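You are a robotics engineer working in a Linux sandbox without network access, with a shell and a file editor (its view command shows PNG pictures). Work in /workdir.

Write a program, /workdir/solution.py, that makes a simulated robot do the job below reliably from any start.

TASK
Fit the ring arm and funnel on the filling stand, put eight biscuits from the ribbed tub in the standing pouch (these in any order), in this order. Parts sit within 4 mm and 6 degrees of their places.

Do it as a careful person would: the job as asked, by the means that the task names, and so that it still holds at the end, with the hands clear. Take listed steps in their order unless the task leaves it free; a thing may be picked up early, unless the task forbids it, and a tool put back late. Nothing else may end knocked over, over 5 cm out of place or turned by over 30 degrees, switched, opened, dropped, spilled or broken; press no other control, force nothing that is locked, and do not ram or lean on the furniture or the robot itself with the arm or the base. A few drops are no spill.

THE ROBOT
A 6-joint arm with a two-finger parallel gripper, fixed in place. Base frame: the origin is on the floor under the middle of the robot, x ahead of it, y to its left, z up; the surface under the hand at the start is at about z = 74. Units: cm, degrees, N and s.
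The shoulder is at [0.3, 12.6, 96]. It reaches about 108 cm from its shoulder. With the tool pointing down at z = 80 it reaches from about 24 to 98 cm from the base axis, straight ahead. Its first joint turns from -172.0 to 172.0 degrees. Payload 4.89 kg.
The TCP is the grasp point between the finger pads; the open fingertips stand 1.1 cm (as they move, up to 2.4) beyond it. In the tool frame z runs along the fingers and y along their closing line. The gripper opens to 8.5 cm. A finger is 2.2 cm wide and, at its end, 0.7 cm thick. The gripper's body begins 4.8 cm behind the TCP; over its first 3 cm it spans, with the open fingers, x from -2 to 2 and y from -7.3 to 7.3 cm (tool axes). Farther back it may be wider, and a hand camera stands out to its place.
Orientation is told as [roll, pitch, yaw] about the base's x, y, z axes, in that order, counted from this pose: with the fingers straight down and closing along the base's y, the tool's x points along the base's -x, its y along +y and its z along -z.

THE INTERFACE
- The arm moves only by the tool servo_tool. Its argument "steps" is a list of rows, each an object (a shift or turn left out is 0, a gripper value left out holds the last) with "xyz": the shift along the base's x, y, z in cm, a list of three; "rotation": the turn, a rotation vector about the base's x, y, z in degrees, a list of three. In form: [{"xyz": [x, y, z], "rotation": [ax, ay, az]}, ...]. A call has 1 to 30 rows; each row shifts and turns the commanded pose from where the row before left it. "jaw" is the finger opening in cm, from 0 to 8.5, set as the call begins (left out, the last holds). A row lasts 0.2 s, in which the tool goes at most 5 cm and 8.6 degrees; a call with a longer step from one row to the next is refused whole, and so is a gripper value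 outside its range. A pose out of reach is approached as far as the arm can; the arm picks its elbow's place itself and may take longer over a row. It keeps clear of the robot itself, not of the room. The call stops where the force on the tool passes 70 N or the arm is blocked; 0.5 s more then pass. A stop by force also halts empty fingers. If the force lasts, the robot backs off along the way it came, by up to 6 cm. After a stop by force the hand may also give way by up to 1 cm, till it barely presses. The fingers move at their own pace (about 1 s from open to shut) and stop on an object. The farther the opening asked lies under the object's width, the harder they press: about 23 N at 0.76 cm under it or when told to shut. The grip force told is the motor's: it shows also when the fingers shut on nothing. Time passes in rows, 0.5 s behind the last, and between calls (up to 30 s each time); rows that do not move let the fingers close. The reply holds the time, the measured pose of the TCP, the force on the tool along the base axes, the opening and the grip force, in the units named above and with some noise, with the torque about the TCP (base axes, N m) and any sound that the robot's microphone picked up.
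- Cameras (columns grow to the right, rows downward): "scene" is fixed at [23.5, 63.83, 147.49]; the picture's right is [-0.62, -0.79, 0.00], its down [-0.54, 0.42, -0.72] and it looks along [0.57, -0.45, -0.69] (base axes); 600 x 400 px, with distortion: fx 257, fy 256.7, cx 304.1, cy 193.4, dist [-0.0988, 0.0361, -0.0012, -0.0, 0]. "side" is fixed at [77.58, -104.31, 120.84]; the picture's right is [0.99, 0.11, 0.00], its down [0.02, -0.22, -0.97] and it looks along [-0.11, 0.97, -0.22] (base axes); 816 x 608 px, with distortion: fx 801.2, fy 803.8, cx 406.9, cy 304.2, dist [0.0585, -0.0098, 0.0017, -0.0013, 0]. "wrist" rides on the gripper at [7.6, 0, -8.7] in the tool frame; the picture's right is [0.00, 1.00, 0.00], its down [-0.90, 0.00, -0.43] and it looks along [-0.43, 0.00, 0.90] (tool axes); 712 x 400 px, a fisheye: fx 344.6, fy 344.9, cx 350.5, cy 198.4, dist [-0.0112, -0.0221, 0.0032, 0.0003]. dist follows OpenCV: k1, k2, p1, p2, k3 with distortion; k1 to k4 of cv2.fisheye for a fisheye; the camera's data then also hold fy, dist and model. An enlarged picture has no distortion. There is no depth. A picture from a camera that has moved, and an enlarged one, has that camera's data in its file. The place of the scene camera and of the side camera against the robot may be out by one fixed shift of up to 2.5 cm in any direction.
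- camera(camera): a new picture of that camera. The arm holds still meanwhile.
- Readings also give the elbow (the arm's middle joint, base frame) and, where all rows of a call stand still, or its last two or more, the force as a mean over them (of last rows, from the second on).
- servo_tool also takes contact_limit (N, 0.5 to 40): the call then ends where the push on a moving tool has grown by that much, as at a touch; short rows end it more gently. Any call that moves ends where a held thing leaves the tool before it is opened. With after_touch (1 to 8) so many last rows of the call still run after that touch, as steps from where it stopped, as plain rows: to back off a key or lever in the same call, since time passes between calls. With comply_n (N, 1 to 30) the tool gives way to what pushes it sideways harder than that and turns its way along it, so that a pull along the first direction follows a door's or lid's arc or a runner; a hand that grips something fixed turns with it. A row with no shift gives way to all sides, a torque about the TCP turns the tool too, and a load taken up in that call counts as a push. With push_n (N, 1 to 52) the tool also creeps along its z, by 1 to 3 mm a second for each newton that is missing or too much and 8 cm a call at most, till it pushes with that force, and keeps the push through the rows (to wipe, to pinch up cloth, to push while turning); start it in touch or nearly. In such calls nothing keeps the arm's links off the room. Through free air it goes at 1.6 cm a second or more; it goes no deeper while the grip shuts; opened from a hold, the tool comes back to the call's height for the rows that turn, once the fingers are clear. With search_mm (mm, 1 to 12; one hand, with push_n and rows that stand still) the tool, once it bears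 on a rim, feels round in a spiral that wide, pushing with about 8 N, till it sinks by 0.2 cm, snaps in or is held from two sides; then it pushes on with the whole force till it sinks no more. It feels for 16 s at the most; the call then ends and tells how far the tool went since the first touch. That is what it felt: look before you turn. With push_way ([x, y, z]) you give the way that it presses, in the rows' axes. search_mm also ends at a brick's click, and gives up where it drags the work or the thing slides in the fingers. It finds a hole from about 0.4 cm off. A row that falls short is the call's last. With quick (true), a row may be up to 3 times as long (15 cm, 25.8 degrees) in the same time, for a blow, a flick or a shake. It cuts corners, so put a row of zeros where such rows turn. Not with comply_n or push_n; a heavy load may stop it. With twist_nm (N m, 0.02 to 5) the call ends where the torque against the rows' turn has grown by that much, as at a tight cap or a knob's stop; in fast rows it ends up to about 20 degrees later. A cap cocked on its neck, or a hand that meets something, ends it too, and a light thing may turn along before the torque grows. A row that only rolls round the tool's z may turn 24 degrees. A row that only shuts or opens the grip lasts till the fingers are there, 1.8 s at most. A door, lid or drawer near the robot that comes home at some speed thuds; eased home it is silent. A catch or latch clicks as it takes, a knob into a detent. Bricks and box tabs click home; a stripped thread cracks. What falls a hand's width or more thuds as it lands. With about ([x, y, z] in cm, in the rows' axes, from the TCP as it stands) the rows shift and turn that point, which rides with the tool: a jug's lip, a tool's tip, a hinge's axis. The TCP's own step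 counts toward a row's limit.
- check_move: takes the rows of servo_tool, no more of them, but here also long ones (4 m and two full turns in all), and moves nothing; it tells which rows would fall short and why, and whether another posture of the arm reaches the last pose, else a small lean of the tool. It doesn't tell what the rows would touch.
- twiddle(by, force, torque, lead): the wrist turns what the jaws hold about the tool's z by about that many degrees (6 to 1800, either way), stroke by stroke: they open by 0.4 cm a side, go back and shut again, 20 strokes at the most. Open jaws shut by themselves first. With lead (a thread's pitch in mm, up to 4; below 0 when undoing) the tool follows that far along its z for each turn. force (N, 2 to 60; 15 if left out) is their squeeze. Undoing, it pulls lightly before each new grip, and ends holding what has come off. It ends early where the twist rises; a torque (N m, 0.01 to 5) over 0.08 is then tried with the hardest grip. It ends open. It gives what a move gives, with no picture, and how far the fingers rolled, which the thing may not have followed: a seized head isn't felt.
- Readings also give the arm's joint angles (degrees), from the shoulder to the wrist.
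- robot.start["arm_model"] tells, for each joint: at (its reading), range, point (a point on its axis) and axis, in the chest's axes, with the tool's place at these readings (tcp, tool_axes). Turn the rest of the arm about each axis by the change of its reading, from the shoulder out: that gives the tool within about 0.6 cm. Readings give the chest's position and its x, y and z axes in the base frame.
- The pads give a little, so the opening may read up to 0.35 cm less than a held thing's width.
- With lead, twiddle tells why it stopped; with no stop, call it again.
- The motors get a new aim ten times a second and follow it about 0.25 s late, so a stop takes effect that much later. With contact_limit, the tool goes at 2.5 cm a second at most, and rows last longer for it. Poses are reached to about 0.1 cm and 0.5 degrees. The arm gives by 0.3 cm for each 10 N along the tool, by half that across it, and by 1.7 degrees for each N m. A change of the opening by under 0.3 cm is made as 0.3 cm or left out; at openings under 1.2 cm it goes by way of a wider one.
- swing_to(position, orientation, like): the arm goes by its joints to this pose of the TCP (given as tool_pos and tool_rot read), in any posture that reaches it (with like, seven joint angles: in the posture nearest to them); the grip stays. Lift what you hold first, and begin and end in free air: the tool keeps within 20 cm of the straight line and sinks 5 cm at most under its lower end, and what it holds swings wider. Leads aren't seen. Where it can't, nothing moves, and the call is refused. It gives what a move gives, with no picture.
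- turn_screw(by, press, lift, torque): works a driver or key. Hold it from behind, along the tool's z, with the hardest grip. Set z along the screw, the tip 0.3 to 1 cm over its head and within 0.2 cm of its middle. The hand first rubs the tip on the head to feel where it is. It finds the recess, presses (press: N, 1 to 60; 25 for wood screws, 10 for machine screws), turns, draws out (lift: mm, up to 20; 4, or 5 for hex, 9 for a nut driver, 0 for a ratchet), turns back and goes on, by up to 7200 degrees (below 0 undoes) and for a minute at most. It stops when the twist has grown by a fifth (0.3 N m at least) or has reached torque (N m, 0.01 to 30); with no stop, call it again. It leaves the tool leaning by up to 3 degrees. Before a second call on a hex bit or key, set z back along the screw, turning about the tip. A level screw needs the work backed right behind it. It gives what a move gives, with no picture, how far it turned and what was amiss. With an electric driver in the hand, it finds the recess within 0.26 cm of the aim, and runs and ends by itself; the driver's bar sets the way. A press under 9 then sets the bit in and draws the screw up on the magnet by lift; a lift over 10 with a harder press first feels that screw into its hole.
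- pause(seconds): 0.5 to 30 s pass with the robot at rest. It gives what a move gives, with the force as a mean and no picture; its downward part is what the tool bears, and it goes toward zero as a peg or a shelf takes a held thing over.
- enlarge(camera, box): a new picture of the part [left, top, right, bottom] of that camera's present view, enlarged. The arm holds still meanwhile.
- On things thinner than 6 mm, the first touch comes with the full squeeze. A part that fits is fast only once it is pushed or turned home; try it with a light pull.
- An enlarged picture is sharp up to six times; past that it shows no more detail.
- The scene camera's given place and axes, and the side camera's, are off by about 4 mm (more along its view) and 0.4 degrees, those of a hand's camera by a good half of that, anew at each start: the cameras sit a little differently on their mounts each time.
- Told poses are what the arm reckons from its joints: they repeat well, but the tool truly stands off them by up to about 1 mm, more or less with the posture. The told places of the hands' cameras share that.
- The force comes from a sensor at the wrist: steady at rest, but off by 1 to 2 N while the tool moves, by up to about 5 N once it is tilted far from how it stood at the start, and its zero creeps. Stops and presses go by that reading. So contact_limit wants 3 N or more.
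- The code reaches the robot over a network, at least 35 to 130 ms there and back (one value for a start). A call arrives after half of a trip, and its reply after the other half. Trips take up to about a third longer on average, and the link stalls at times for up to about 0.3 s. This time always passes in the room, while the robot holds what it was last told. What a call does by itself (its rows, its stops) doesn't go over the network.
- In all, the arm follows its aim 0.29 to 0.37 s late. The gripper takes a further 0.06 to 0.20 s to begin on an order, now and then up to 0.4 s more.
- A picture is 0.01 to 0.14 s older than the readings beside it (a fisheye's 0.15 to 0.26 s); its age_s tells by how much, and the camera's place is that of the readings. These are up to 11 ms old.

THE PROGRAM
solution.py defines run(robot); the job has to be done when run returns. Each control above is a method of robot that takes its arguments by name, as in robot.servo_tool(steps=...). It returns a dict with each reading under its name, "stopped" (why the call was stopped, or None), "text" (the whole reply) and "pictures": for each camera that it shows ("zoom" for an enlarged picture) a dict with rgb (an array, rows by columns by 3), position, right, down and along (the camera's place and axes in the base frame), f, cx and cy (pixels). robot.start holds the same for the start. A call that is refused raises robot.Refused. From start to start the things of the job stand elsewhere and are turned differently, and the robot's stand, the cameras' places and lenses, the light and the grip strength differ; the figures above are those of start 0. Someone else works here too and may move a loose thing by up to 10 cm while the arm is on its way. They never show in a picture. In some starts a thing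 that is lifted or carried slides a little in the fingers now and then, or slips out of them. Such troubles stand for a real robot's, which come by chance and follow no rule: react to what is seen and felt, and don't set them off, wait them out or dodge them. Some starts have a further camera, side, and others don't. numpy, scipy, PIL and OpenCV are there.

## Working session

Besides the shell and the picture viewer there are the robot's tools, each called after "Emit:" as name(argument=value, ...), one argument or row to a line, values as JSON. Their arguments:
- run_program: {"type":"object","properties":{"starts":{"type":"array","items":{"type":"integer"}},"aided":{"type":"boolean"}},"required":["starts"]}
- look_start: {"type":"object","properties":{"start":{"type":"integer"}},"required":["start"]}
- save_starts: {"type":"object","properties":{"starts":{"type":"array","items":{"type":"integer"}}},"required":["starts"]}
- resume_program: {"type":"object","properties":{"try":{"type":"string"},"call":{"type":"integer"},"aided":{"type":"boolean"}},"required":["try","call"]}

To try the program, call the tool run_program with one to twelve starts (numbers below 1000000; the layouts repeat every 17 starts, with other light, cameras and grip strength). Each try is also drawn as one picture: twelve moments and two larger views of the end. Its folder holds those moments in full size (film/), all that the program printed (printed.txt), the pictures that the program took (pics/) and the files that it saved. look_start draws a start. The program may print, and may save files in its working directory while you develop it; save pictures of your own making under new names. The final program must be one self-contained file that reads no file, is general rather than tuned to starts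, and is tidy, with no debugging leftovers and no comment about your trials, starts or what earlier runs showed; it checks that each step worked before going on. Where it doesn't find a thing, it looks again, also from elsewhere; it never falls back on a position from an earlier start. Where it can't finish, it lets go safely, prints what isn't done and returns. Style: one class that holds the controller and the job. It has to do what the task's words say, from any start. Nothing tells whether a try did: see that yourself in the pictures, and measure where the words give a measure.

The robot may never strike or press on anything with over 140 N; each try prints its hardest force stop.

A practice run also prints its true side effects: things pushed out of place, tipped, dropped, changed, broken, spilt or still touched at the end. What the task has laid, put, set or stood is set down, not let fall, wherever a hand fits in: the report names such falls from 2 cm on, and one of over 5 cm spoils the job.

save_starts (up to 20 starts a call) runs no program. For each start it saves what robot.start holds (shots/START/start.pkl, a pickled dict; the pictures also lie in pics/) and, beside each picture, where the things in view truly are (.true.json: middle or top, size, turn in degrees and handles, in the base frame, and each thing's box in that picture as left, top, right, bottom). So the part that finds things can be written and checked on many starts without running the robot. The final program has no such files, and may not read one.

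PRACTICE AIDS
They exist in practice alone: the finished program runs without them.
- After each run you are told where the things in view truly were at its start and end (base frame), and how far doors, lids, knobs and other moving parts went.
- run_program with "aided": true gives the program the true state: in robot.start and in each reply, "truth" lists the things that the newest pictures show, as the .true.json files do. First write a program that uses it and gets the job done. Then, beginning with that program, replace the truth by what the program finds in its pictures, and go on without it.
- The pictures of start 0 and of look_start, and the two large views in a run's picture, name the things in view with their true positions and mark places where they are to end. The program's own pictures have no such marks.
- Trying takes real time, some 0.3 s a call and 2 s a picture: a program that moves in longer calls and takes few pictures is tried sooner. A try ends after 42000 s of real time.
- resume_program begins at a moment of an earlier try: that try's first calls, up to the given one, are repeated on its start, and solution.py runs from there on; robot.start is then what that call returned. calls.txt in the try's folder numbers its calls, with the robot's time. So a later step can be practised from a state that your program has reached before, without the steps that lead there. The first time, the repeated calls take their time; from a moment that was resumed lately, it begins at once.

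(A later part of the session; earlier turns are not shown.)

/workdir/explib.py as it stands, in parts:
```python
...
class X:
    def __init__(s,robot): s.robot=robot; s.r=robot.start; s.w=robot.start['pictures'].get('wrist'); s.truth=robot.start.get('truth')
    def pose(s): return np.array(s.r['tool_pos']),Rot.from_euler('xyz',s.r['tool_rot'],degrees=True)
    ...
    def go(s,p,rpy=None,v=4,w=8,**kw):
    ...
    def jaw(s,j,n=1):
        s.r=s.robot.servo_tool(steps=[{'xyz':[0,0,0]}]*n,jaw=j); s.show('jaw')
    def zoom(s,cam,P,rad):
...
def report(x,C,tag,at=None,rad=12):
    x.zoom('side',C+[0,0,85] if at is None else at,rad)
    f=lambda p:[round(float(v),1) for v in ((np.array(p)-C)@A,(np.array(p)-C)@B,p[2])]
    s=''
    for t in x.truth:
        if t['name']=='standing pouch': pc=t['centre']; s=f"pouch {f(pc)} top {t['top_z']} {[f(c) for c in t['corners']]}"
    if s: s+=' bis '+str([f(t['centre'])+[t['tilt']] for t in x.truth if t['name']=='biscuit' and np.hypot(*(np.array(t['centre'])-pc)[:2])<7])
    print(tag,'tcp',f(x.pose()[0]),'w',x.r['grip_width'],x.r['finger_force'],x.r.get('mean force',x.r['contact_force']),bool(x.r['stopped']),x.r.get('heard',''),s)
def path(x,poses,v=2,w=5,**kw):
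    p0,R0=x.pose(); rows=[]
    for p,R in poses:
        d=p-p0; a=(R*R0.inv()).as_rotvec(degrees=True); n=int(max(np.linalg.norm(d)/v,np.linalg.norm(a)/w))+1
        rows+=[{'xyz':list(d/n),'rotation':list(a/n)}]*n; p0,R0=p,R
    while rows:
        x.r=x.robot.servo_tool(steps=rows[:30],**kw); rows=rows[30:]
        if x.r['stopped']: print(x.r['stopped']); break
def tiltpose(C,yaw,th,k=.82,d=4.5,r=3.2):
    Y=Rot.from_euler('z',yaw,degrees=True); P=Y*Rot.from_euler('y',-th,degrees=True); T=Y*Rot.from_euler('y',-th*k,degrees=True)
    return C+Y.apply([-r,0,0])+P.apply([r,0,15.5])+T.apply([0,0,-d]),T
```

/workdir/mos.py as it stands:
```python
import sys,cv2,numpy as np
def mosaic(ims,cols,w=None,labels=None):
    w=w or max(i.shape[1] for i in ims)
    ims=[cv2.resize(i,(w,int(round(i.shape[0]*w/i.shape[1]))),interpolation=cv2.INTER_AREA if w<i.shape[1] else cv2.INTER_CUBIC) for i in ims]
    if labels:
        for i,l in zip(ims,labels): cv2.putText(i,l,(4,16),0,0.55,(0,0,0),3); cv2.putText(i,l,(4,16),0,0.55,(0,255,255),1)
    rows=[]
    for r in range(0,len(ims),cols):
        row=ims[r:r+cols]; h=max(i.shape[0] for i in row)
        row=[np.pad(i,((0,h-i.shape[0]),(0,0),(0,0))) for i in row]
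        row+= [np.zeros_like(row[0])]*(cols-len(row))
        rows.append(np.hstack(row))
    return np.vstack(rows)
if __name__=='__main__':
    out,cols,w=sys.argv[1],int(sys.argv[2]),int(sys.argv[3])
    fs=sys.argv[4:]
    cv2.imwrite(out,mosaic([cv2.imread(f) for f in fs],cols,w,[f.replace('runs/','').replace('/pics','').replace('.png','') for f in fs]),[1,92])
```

```bash
cd /workdir; head -8 runs/010_start4/printed.txt | cut -c1-260; python3 - <<'EOF'
from lib import *
import glob
F=sorted(glob.glob('runs/010_start4/pics/*zoom.png'))
ims=[cv2.imread(F[i]) for i in range(6)]
cv2.imwrite('v/a.jpg',mosaic(ims,3,560,['in','40','80','open','0','out']))
EOF
```

```text
in tcp [0.0, 0.0, 85.7] w 0.48 29.0 [0.4, -0.1, -0.1] False  pouch [-0.2, 0.3, 82.1] top 90.4 [[-4.3, -1.7, 90.3], [-1.1, -5.5, 74.8], [3.9, 3.5, 90.3], [0.5, 6.3, 74.9]] bis [[0.2, 0.2, 82.1, 98]]
40 tcp [-7.1, 4.0, 84.8] w 0.48 28.7 [1.2, -1.2, 0.8] False  pouch [-5.0, 2.6, 82.4] top 90.8 [[-12.8, 1.4, 88.1], [-3.5, -5.2, 77.4], [1.7, 3.8, 77.2], [-6.9, 10.5, 88.4]] bis [[-5.3, 3.1, 81.9, 98]]
80 tcp [-11.4, 6.6, 79.6] w 0.48 28.6 [1.6, -2.1, 2.3] False  pouch [-8.1, 4.6, 79.5] top 84.1 [[-17.6, 3.7, 82.4], [-4.7, -4.2, 79.2], [0.7, 6.2, 76.6], [-12.7, 13.0, 80.6]] bis [[-8.7, 5.2, 77.9, 94]]
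[-34.4, 57.9, 0.0, 147.8, 256.2, 47.9, -29.3]
open tcp [-11.4, 6.6, 79.6] w 1.39 0.0 [1.6, -2.13, 1.99] False  pouch [-5.0, 2.4, 78.0] top 81.6 [[-14.9, 1.7, 77.3], [-1.7, -6.4, 77.7], [4.1, 4.0, 78.6], [-9.4, 11.3, 78.3]] bis [[-6.3, 2.3, 75.1, 178]]
0 tcp [-11.4, 6.6, 79.6] w 1.39 0.0 [1.5, -2.1, 1.7] False  pouch [-5.0, 2.4, 78.0] top 81.6 [[-14.9, 1.7, 77.3], [-1.7, -6.4, 77.7], [4.1, 4.0, 78.6], [-9.4, 11.3, 78.3]] bis [[-6.3, 2.3, 75.1, 178]]
out tcp [-0.2, -0.0, 96.0] w 1.39 0.0 [0.0, -0.5, -0.2] False  pouch [-3.8, -0.3, 77.3] top 81.2 [[-13.7, -3.2, 76.0], [0.7, -8.6, 77.8], [5.1, 2.6, 78.4], [-9.1, 8.5, 76.6]] bis [[1.0, -2.2, 75.2, 176]]
in tcp [-0.0, -0.0, 85.7] w 0.48 29.3 [0.6, -0.3, -0.1] False  pouch [-3.8, -0.2, 77.2] top 81.1 [[-13.7, -3.2, 76.2], [0.8, -8.5, 78.0], [5.1, 2.7, 78.1], [-9.0, 8.6, 76.3]] bis [[1.0, -2.2, 75.2, 178], [0.0, 0.0, 82.3, 97]]
```

View /workdir/v/a.jpg

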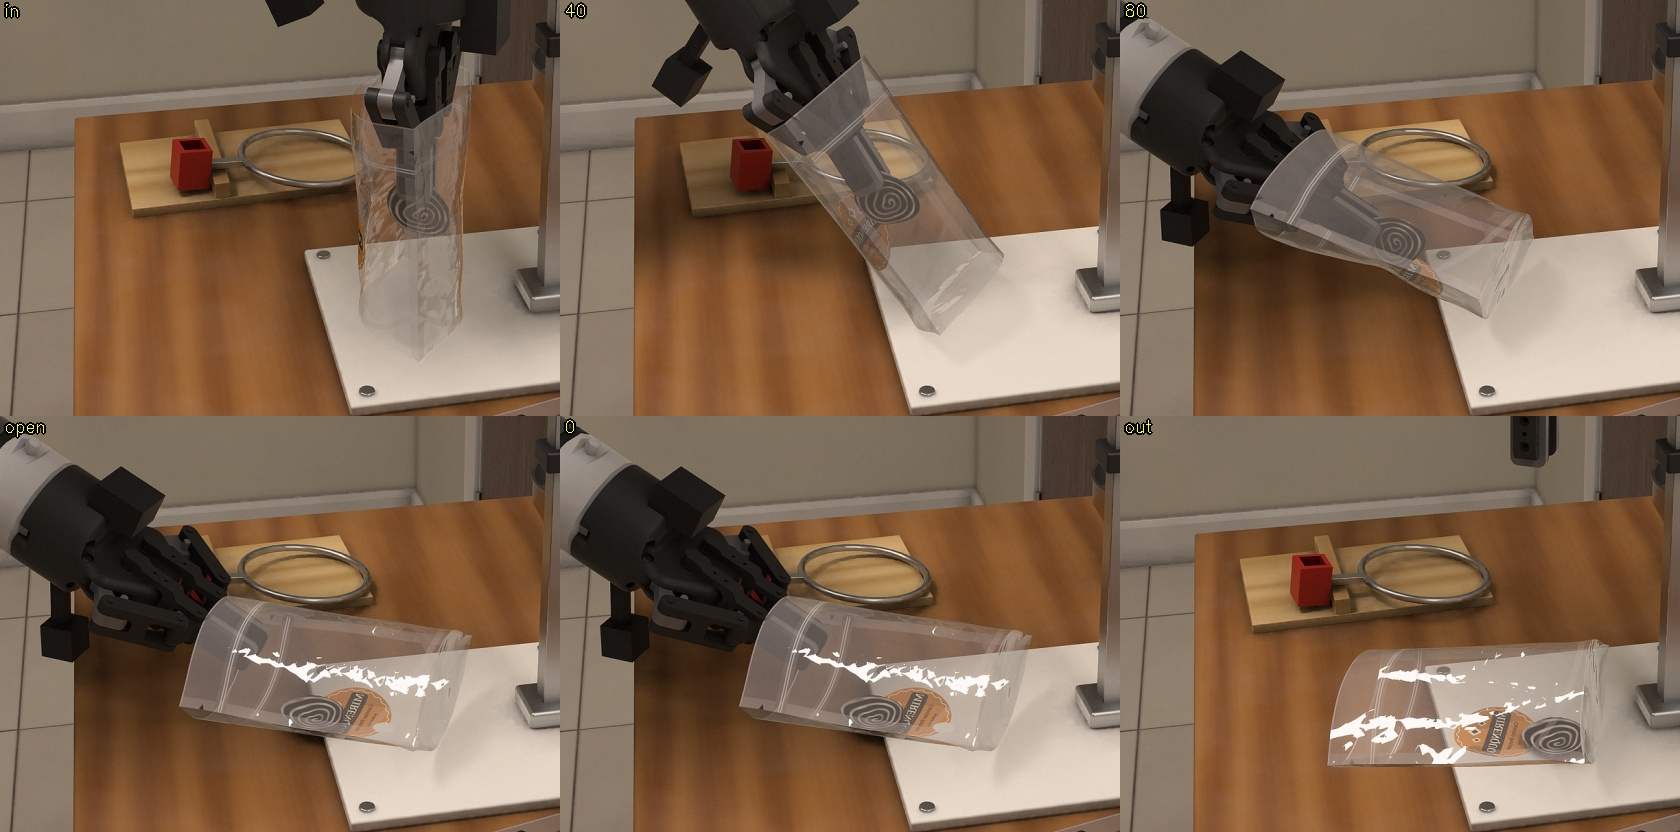

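```bash
cd /workdir; sed -n 9,20p runs/010_start4/calls.txt | tr '\n' ';'; cat explib.py > solution.py; cat >> solution.py <<'EOF'
def run(robot):
    x=X(robot); x.cams=robot.start['pictures']
    C=np.array([67.88,5.66,0]); x.show=lambda t='':None
    tr=lambda tag,**k:report(x,C,tag,at=C+Z*86,rad=12)
    x.go(C+Z*108,(0,0,45),jaw=.6); x.go(C+Z*96,(0,0,45))
    for j in (4.0,4.6,5.2,5.8):
        x.go(C+Z*87.2,(0,0,45),v=1); x.jaw(j); tr('j%.1f'%j)
        x.go(C+Z*88.7,(0,0,45),v=.5); tr('  lift')
        x.go(C+Z*87.4,(0,0,45),v=.5); x.jaw(1.4)
    x.go(C+Z*96,(0,0,45),v=1); tr('out')
    x.go(C+Z*100-A*14,(0,0,15))
    S=C+Z*74.8-A*8
    path(x,[tiltpose(S+Z*10,15,80),tiltpose(S,15,80)]); print(x.r['text'])
    path(x,[tiltpose(S,15,t) for t in range(80,50,-5)]); print(x.r['text'])
EOF
```

```text
9 18.9 s servo_tool;10 21.8 s servo_tool;11 21.9 s enlarge;12 24.4 s servo_tool;13 24.5 s enlarge;14 26.8 s servo_tool;15 26.9 s enlarge;16 28.6 s servo_tool;17 28.7 s enlarge;18 29.6 s servo_tool;19 29.7 s enlarge;20 34.9 s servo_tool;
```

Emit:
run_program(
  starts=[4],
  aided=true,
)

```text
start 4: the program ran to its end; ended at 46 s after 35 calls; force stops 0; side effects: none; picture: runs/011_start4/film.png
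truly, at the start (base frame, cm): ring arm middle [47.7, 16.5, 76.0], turned 146.0 degrees; wide funnel middle [68.0, 34.4, 78.3], turned 128.0 degrees; biscuit middle [88.0, -8.9, 76.3], turned -31.0 degrees; standing pouch middle [67.9, 5.7, 82.0]; biscuit middle [90.2, -5.5, 76.3], turned -31.0 degrees; biscuit middle [82.5, -5.5, 76.4], turned -31.0 degrees; biscuit middle [83.9, -1.6, 76.3], turned -42.0 degrees; biscuit middle [85.2, -11.9, 76.3], turned -42.0 degrees; biscuit middle [80.2, -8.7, 76.3], turned -31.0 degrees; biscuit middle [86.8, 1.3, 76.4], turned -31.0 degrees; biscuit middle [91.7, -1.8, 76.3], turned -42.0 degrees
truly, at the end (base frame, cm): ring arm middle [47.7, 16.5, 76.0], turned 146.0 degrees; wide funnel middle [68.0, 34.4, 78.3], turned 128.0 degrees; biscuit middle [88.0, -8.9, 76.3], turned -31.0 degrees; standing pouch middle [67.7, 7.4, 82.0]; biscuit middle [90.2, -5.5, 76.3], turned -31.0 degrees; biscuit middle [82.5, -5.5, 76.4], turned -31.0 degrees; biscuit middle [83.9, -1.6, 76.3], turned -42.0 degrees; biscuit middle [85.2, -11.9, 76.3], turned -42.0 degrees; biscuit middle [80.2, -8.7, 76.3], turned -31.0 degrees; biscuit middle [86.8, 1.3, 76.4], turned -31.0 degrees; biscuit middle [91.7, -1.8, 76.3], turned -42.0 degrees; ring rest middle [44.3, 16.9, 75.0], turned -42.0 degrees; ribbed tub middle [86.3, -5.2, 75.1], turned -32.0 degrees
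0, -0.3] False  pouch [-0.0, 0.1, 82.0] top 90.3 [[-3.8, 0.1, 90.3], [0.0, -5.9, 74.8], [3.9, 0.1, 90.3], [-0.0, 6.0, 74.8]] bis []
j4.6 tcp [-0.0, -0.0, 87.2] w 4.61 0.1 [0.1, -0.43, 0.45] False  pouch [0.1, 0.1, 82.1] top 90.4 [[-1.3, -5.3, 86.0], [1.0, -5.7, 90.0], [1.2, 5.6, 90.3], [-1.1, 5.8, 90.3]] bis []
  lift tcp [-0.0, 0.0, 88.7] w 4.61 0.1 [0.6, -0.5, -0.4] False  pouch [0.2, 0.4, 82.0] top 90.3 [[-3.7, 0.5, 88.9], [-0.0, -5.6, 74.9], [4.0, 0.3, 90.3], [0.3, 6.4, 74.8]] bis []
j5.2 tcp [0.0, -0.0, 87.1] w 5.17 0.0 [0.48, -0.28, 0.06] False  pouch [0.1, 0.2, 82.2] top 90.6 [[-1.1, 6.0, 90.4], [-1.4, -5.5, 89.6], [0.7, -5.8, 90.0], [0.7, 6.4, 75.0]] bis []
  lift tcp [-0.0, -0.0, 88.7] w 5.17 0.0 [0.3, -0.4, -0.1] False  pouch [0.1, 0.4, 83.7] top 92.1 [[-1.1, 6.0, 92.0], [-1.4, -5.5, 91.2], [0.7, -5.7, 91.6], [0.7, 6.5, 76.6]] bis []
j5.8 tcp [0.1, 0.1, 87.2] w 5.68 0.0 [0.12, -0.62, 0.64] False  pouch [1.5, 1.1, 82.4] top 91.1 [[-1.1, 6.2, 90.6], [-0.7, -5.2, 89.6], [3.2, -4.0, 77.9], [3.7, 6.7, 75.8]] bis []
  lift tcp [-0.1, -0.1, 88.7] w 5.68 0.1 [-0.2, -0.4, -0.4] False  pouch [1.2, 0.9, 83.9] top 92.5 [[-1.2, 6.1, 92.1], [-0.8, -5.4, 91.0], [2.9, -4.2, 79.2], [3.2, 6.6, 77.2]] bis []
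out tcp [-0.0, 0.1, 96.0] w 1.36 0.1 [0.3, -0.4, -0.4] False  pouch [1.1, 1.4, 82.0] top 90.4 [[-1.8, -1.4, 87.5], [1.7, -4.6, 74.9], [4.2, 4.0, 90.3], [0.5, 7.4, 74.8]] bis []
clock: 44.8
tool_pos: [50.44, -3.61, 90.75]
tool_rot: [0.1, -54.3, 14.6]
contact_force: [1.4, -1.7, 1.8]
wrist_torque: [0.15, 0.37, 0.21]
grip_width: 1.36
finger_force: 0.1
joint angles: [-48.6, 9.3, 0.0, 159.0, 200.4, 43.5, -49.1]
elbow: [11.11, -4.7, 137.9]
out of reach, approached as far as the arm can: row 12 (row 12: the arm would meet the robot's body; short by 0.4 cm and 2.0 degrees)
joints allow a turn about the tool's z of: [220.0, -120.0]
chest position: [0.01, -0.01, 96.0]
chest axes: [[1.0, 0.0, 0.0], [0.0, 1.0, 0.0], [0.0, 0.0, 1.0]]
clock: 45.7
tool_pos: [50.45, -3.62, 90.72]
tool_rot: [0.3, -54.3, 14.4]
contact_force: [1.5, -2.0, 1.6]
wrist_torque: [0.18, 0.36, 0.24]
grip_width: 1.36
finger_force: 0.1
joint angles: [-48.6, 9.3, 0.0, 159.0, 200.3, 43.5, -49.1]
elbow: [11.11, -4.7, 137.9]
out of reach, approached as far as the arm can: row 1 (row 1: the arm would meet the robot's body; short by 1.7 cm and 2.0 degrees)
joints allow a turn about the tool's z of: [220.0, -120.0]
chest position: [0.01, -0.01, 96.0]
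chest axes: [[1.0, 0.0, 0.0], [0.0, 1.0, 0.0], [0.0, 0.0, 1.0]]
```

```bash
cd /workdir; ls; ls runs; cat explib.py; cat lib.py
```

```text
cal3.npy
explib.py
lib.py
m1.py
m2.py
m3.py
m4.py
mos.py
pics
runs
shots
solution.py
start0
v
002_start4
003_start4
004_start4
005_start4
006_start4
007_start4
008_start4
009_start4
010_start4
011_start4
import numpy as np, pickle, cv2
from scipy.spatial.transform import Rotation as Rot
HOME=np.diag([-1.,1.,-1.])
class X:
    def __init__(s,robot): s.robot=robot; s.r=robot.start; s.w=robot.start['pictures'].get('wrist'); s.truth=robot.start.get('truth')
    def pose(s): return np.array(s.r['tool_pos']),Rot.from_euler('xyz',s.r['tool_rot'],degrees=True)
    def show(s,t=''):
        r=s.r; print(t,r['clock'],r['tool_pos'],r['tool_rot'],'F',r['contact_force'],r['wrist_torque'],'w',r['grip_width'],r['finger_force'],r['stopped'],[ (k,r[k]) for k in r if 'sound' in k or 'heard' in k])
    def go(s,p,rpy=None,v=4,w=8,**kw):
        p0,R0=s.pose()
        R1=R0 if rpy is None else (rpy if isinstance(rpy,Rot) else Rot.from_euler('xyz',rpy,degrees=True))
        d=np.array(p)-p0; a=(R1*R0.inv()).as_rotvec(degrees=True)
        n=int(max(np.linalg.norm(d)/v,np.linalg.norm(a)/w))+1
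        rows=[{'xyz':list(d/n),'rotation':list(a/n)}]*n
        while rows:
            s.r=s.robot.servo_tool(steps=rows[:30],**kw); rows=rows[30:]
            if s.r['stopped']: break
        s.show('go')
    def jaw(s,j,n=1):
        s.r=s.robot.servo_tool(steps=[{'xyz':[0,0,0]}]*n,jaw=j); s.show('jaw')
    def zoom(s,cam,P,rad):
        P=np.array(P,float)
        if cam=='wrist':
            p,R=s.pose(); M=R.as_matrix()@HOME
            c=p+M@[7.6,0,-8.7]; A=np.array([M@[0,1,0],M@[-.9027,0,-.4302],M@[-.4302,0,.9027]])
            q=A@(P-c); th=np.arctan2(np.hypot(q[0],q[1]),q[2]); u=q[:2]/np.hypot(q[0],q[1])*th*344.6+[350.5,198.4]; h=rad/np.linalg.norm(q)*344.6; W,H=712,400
        else:
            k=s.cams[cam]; q=np.array([k['right'],k['down'],k['along']])@(P-k['position']); u=q[:2]/q[2]*k['f']+[k['cx'],k['cy']]; h=rad/q[2]*k['f']; H,W=k['rgb'].shape[:2]
        box=[int(max(0,u[0]-h)),int(max(0,u[1]-h)),int(min(W,u[0]+h)),int(min(H,u[1]+h))]
        try:
            r=s.robot.enlarge(camera=cam,box=box)
        except s.robot.Refused as e:
            print('refused',box,e); return
        s.truth=r.get('truth')
        return r['pictures']['zoom']
    def view(s,P,yaw,dist,tilt=0,rad=None):
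        # camera at dist from P, line of sight tilted by tilt from the vertical
        R=Rot.from_euler('z',yaw,degrees=True); t=np.radians(tilt)
        c=np.array(P)+R.apply([-np.sin(t)*dist,0,np.cos(t)*dist])
        s.go(c+R.apply([7.6,0,-8.7]),(0,0,yaw))
        if rad: return s.zoom('wrist',P,rad)
A=np.array([.7071,.7071,0]);B=np.array([-.7071,.7071,0]);Z=np.array([0,0,1.])
def report(x,C,tag,at=None,rad=12):
    x.zoom('side',C+[0,0,85] if at is None else at,rad)
    f=lambda p:[round(float(v),1) for v in ((np.array(p)-C)@A,(np.array(p)-C)@B,p[2])]
    s=''
    for t in x.truth:
        if t['name']=='standing pouch': pc=t['centre']; s=f"pouch {f(pc)} top {t['top_z']} {[f(c) for c in t['corners']]}"
    if s: s+=' bis '+str([f(t['centre'])+[t['tilt']] for t in x.truth if t['name']=='biscuit' and np.hypot(*(np.array(t['centre'])-pc)[:2])<7])
    print(tag,'tcp',f(x.pose()[0]),'w',x.r['grip_width'],x.r['finger_force'],x.r.get('mean force',x.r['contact_force']),bool(x.r['stopped']),x.r.get('heard',''),s)
def path(x,poses,v=2,w=5,**kw):
    p0,R0=x.pose(); rows=[]
    for p,R in poses:
        d=p-p0; a=(R*R0.inv()).as_rotvec(degrees=True); n=int(max(np.linalg.norm(d)/v,np.linalg.norm(a)/w))+1
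        rows+=[{'xyz':list(d/n),'rotation':list(a/n)}]*n; p0,R0=p,R
    while rows:
        x.r=x.robot.servo_tool(steps=rows[:30],**kw); rows=rows[30:]
        if x.r['stopped']: print(x.r['stopped']); break
def tiltpose(C,yaw,th,k=.82,d=4.5,r=3.2):
    Y=Rot.from_euler('z',yaw,degrees=True); P=Y*Rot.from_euler('y',-th,degrees=True); T=Y*Rot.from_euler('y',-th*k,degrees=True)
    return C+Y.apply([-r,0,0])+P.apply([r,0,15.5])+T.apply([0,0,-d]),T
import json,cv2,numpy as np
from scipy.spatial.transform import Rotation as Rot
from scipy.optimize import least_squares
from scipy import ndimage as ndi
from mos import mosaic
np.set_printoptions(precision=3,suppress=True,linewidth=160)
def load(f):
    f=f.replace('.png','').replace('.json','')
    d=json.load(open(f+'.json')); d={k:(np.array(v,float) if isinstance(v,list) else v) for k,v in d.items()}
    d['rgb']=cv2.imread(f+'.png')[:,:,::-1].copy(); d['name']=f; return d
def axes(p): return np.array([p['right'],p['down'],p['along']])
def proj(p,P,cal=np.zeros(6)):
    q=(np.asarray(P,float)-p['position'])@axes(p).T
    q=(q-cal[:3])@Rot.from_rotvec(cal[3:],degrees=True).as_matrix()
    return q[...,:2]/q[...,2:]*p['f']+[p['cx'],p['cy']]
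def tri(obs,cal=np.zeros(6),x0=(70,0,80)):
    r=least_squares(lambda P:np.concatenate([proj(p,P,cal)-u for p,u in obs]),x0); return r.x,np.abs(r.fun).max()
def back(p,u,z):
    d=np.r_[(np.asarray(u,float)-[p['cx'],p['cy']])/p['f'],1]@axes(p); return p['position']+d*(z-p['position'][2])/d[2]
def seg(a,b,n=12,m=0.12):
    a,b=np.array(a,float),np.array(b,float); t=np.linspace(m,1-m,n)[:,None]
    return a+(b-a)*t, np.tile((b-a)/np.linalg.norm(b-a),(n,1))
def cat(L): return np.vstack([a for a,b in L]),np.vstack([b for a,b in L])
def edges(p,u,n,w):
    if 'sm' not in p: p['sm']=cv2.GaussianBlur(np.sqrt(p['rgb'].astype(np.float32)),(0,0),1.0)
    s=np.arange(-w,w+.01,.5); q=(u[:,None]+n[:,None]*s[None,:,None]).astype(np.float32)
    v=cv2.remap(p['sm'],q[...,0],q[...,1],cv2.INTER_LINEAR,borderMode=cv2.BORDER_REPLICATE)
    g=np.linalg.norm(np.gradient(v,axis=1),axis=2); g=ndi.gaussian_filter1d(g,1.0,axis=1)
    i=g[:,1:-1].argmax(1)+1; r=np.arange(len(u)); a,b,c=g[r,i-1],g[r,i],g[r,i+1]
    d=s[i]+.5*np.clip(.5*(a-c)/np.minimum(a-2*b+c,-1e-9),-1,1)
    H,W=p['rgb'].shape[:2]
    ok=(b>=a)&(b>=c)&(b>0.08)&(u[:,0]>3)&(u[:,1]>3)&(u[:,0]<W-4)&(u[:,1]<H-4)
    return u+n*d[:,None],ok
def fit(model,x,pics,ws=(20,12,6,4,3),cal=None,prior=None):
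    x=np.r_[x,np.zeros(6)] if cal is None else np.array(x,float)
    C=lambda x:x[-6:] if cal is None else cal
    for w in ws:
        M=[]
        for p in pics:
            P,T=model(x,p); u=proj(p,P,C(x)); t=proj(p,P+.01*T,C(x))-u; t/=np.linalg.norm(t,axis=1)[:,None]; n=t[:,::-1]*[1,-1]
            e,ok=edges(p,u,n,w); M.append((e,n,ok))
        f=lambda x:np.concatenate([(((proj(p,model(x,p)[0],C(x))-e)*n).sum(1))[ok] for p,(e,n,ok) in zip(pics,M)]+[C(x)*1.0]+([prior(x)] if prior else []))
        r=least_squares(f,x,loss='cauchy',f_scale=max(.5,w/5)); x=r.x
    print('med',np.median(np.abs(r.fun)),'inl',np.mean(np.abs(r.fun)<1.5))
    return x
def draw(p,P,cal=np.zeros(6),im=None,col=(0,255,0)):
    im=p['rgb'][:,:,::-1].copy() if im is None else im
    for u in proj(p,P,cal):
        if np.abs(u).max()<1e4: cv2.circle(im,(int(round(u[0])),int(round(u[1]))),2,col,-1)
    return im
def projd(p,P):
    q=(np.asarray(P,float)-p['position'])@axes(p).T
    k=p.get('dist'); z=np.maximum(q[...,2],1e-6)
    if p.get('model')=='fisheye':
        r=np.hypot(q[...,0],q[...,1])+1e-9; t=np.arctan2(r,q[...,2]); s=t*(1+k[0]*t**2+k[1]*t**4+k[2]*t**6+k[3]*t**8)/r; x,y=q[...,0]*s,q[...,1]*s
    else:
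        x,y=q[...,0]/z,q[...,1]/z
        if k is not None:
            r2=x*x+y*y; g=1+k[0]*r2+k[1]*r2**2+k[4]*r2**3
            x,y=x*g+2*k[2]*x*y+k[3]*(r2+2*x*x),y*g+k[2]*(r2+2*y*y)+2*k[3]*x*y
    return np.stack([x*p['f']+p['cx'],y*p.get('fy',p['f'])+p['cy']],-1)
def truth(s):
    T={}
    for c in ('scene','wrist','side'):
        try:
            for t in json.load(open(f'shots/{s%17}/pics/000_{c}.true.json'))['things']: T[(t['name'],tuple(t['centre']))]=t
        except FileNotFoundError: pass
    return list(T.values())
```

```bash
cd /workdir; cat solution.py | tail -60; cat shots/4/pics/*wrist*.true.json | head -150; nproc; free -g
```

```text
            s.r=s.robot.servo_tool(steps=rows[:30],**kw); rows=rows[30:]
            if s.r['stopped']: break
        s.show('go')
    def jaw(s,j,n=1):
        s.r=s.robot.servo_tool(steps=[{'xyz':[0,0,0]}]*n,jaw=j); s.show('jaw')
    def zoom(s,cam,P,rad):
        P=np.array(P,float)
        if cam=='wrist':
            p,R=s.pose(); M=R.as_matrix()@HOME
            c=p+M@[7.6,0,-8.7]; A=np.array([M@[0,1,0],M@[-.9027,0,-.4302],M@[-.4302,0,.9027]])
            q=A@(P-c); th=np.arctan2(np.hypot(q[0],q[1]),q[2]); u=q[:2]/np.hypot(q[0],q[1])*th*344.6+[350.5,198.4]; h=rad/np.linalg.norm(q)*344.6; W,H=712,400
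        else:
            k=s.cams[cam]; q=np.array([k['right'],k['down'],k['along']])@(P-k['position']); u=q[:2]/q[2]*k['f']+[k['cx'],k['cy']]; h=rad/q[2]*k['f']; H,W=k['rgb'].shape[:2]
        box=[int(max(0,u[0]-h)),int(max(0,u[1]-h)),int(min(W,u[0]+h)),int(min(H,u[1]+h))]
        try:
            r=s.robot.enlarge(camera=cam,box=box)
        except s.robot.Refused as e:
            print('refused',box,e); return
        s.truth=r.get('truth')
        return r['pictures']['zoom']
    def view(s,P,yaw,dist,tilt=0,rad=None):
        # camera at dist from P, line of sight tilted by tilt from the vertical
        R=Rot.from_euler('z',yaw,degrees=True); t=np.radians(tilt)
        c=np.array(P)+R.apply([-np.sin(t)*dist,0,np.cos(t)*dist])
        s.go(c+R.apply([7.6,0,-8.7]),(0,0,yaw))
        if rad: return s.zoom('wrist',P,rad)
A=np.array([.7071,.7071,0]);B=np.array([-.7071,.7071,0]);Z=np.array([0,0,1.])
def report(x,C,tag,at=None,rad=12):
    x.zoom('side',C+[0,0,85] if at is None else at,rad)
    f=lambda p:[round(float(v),1) for v in ((np.array(p)-C)@A,(np.array(p)-C)@B,p[2])]
    s=''
    for t in x.truth:
        if t['name']=='standing pouch': pc=t['centre']; s=f"pouch {f(pc)} top {t['top_z']} {[f(c) for c in t['corners']]}"
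    if s: s+=' bis '+str([f(t['centre'])+[t['tilt']] for t in x.truth if t['name']=='biscuit' and np.hypot(*(np.array(t['centre'])-pc)[:2])<7])
    print(tag,'tcp',f(x.pose()[0]),'w',x.r['grip_width'],x.r['finger_force'],x.r.get('mean force',x.r['contact_force']),bool(x.r['stopped']),x.r.get('heard',''),s)
def path(x,poses,v=2,w=5,**kw):
    p0,R0=x.pose(); rows=[]
    for p,R in poses:
        d=p-p0; a=(R*R0.inv()).as_rotvec(degrees=True); n=int(max(np.linalg.norm(d)/v,np.linalg.norm(a)/w))+1
        rows+=[{'xyz':list(d/n),'rotation':list(a/n)}]*n; p0,R0=p,R
    while rows:
        x.r=x.robot.servo_tool(steps=rows[:30],**kw); rows=rows[30:]
        if x.r['stopped']: print(x.r['stopped']); break
def tiltpose(C,yaw,th,k=.82,d=4.5,r=3.2):
    Y=Rot.from_euler('z',yaw,degrees=True); P=Y*Rot.from_euler('y',-th,degrees=True); T=Y*Rot.from_euler('y',-th*k,degrees=True)
    return C+Y.apply([-r,0,0])+P.apply([r,0,15.5])+T.apply([0,0,-d]),T
def run(robot):
    x=X(robot); x.cams=robot.start['pictures']
    C=np.array([67.88,5.66,0]); x.show=lambda t='':None
    tr=lambda tag,**k:report(x,C,tag,at=C+Z*86,rad=12)
    x.go(C+Z*108,(0,0,45),jaw=.6); x.go(C+Z*96,(0,0,45))
    for j in (4.0,4.6,5.2,5.8):
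        x.go(C+Z*87.2,(0,0,45),v=1); x.jaw(j); tr('j%.1f'%j)
        x.go(C+Z*88.7,(0,0,45),v=.5); tr('  lift')
        x.go(C+Z*87.4,(0,0,45),v=.5); x.jaw(1.4)
    x.go(C+Z*96,(0,0,45),v=1); tr('out')
    x.go(C+Z*100-A*14,(0,0,15))
    S=C+Z*74.8-A*8
    path(x,[tiltpose(S+Z*10,15,80),tiltpose(S,15,80)]); print(x.r['text'])
    path(x,[tiltpose(S,15,t) for t in range(80,50,-5)]); print(x.r['text'])
{"time_s": 0.0, "things": [{"name": "ring arm", "centre": [47.7, 16.5, 76.0], "size": [10.6, 15.8, 3.2], "yaw": 146.0, "tilt": 7, "foot_top_z": [73.4, 78.7], "box": [507, 49, 582, 133]}, {"name": "wide funnel", "centre": [68.0, 34.4, 78.3], "size": [12.8, 12.8, 8.6], "yaw": 128.0, "tilt": 0, "foot_top_z": [74.0, 82.6], "box": [581, 182, 639, 252]}, {"name": "biscuit", "centre": [88.0, -8.9, 76.3], "size": [4.6, 4.0, 0.8], "yaw": -31.0, "tilt": 100, "foot_top_z": [74.1, 78.5], "box": [374, 288, 388, 310]}, {"name": "standing pouch", "centre": [67.9, 5.7, 82.0], "corners": [[65.1, 2.9, 90.3], [72.1, 1.4, 74.8], [70.6, 8.4, 90.3], [63.6, 9.9, 74.8]], "top_z": 90.3, "box": [441, 176, 537, 272]}, {"name": "biscuit", "centre": [90.2, -5.5, 76.3], "size": [4.6, 4.0, 0.8], "yaw": -31.0, "tilt": 100, "foot_top_z": [74.1, 78.5], "box": [390, 298, 405, 316]}, {"name": "biscuit", "centre": [82.5, -5.5, 76.4], "size": [4.8, 4.3, 0.8], "yaw": -31.0, "tilt": 100, "foot_top_z": [74.1, 78.8], "box": [394, 265, 411, 285]}, {"name": "biscuit", "centre": [83.9, -1.6, 76.3], "size": [4.2, 4.5, 0.7], "yaw": -42.0, "tilt": 108, "foot_top_z": [73.5, 79.1], "box": [414, 273, 429, 290]}, {"name": "biscuit", "centre": [85.2, -11.9, 76.3], "size": [4.2, 4.5, 0.7], "yaw": -42.0, "tilt": 108, "foot_top_z": [73.5, 79.1], "box": [359, 278, 373, 296]}, {"name": "biscuit", "centre": [80.2, -8.7, 76.3], "size":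 [4.6, 4.0, 0.8], "yaw": -31.0, "tilt": 100, "foot_top_z": [74.1, 78.5], "box": [378, 256, 393, 277]}, {"name": "biscuit", "centre": [86.8, 1.3, 76.4], "size": [4.8, 4.3, 0.8], "yaw": -31.0, "tilt": 100, "foot_top_z": [74.1, 78.8], "box": [427, 282, 443, 302]}, {"name": "biscuit", "centre": [91.7, -1.8, 76.3], "size": [4.2, 4.5, 0.7], "yaw": -42.0, "tilt": 108, "foot_top_z": [73.5, 79.1], "box": [409, 303, 424, 319]}]}2
               total        used        free      shared  buff/cache   available
Mem:               3           0           3           0           0           3
Swap:              0           0           0
```

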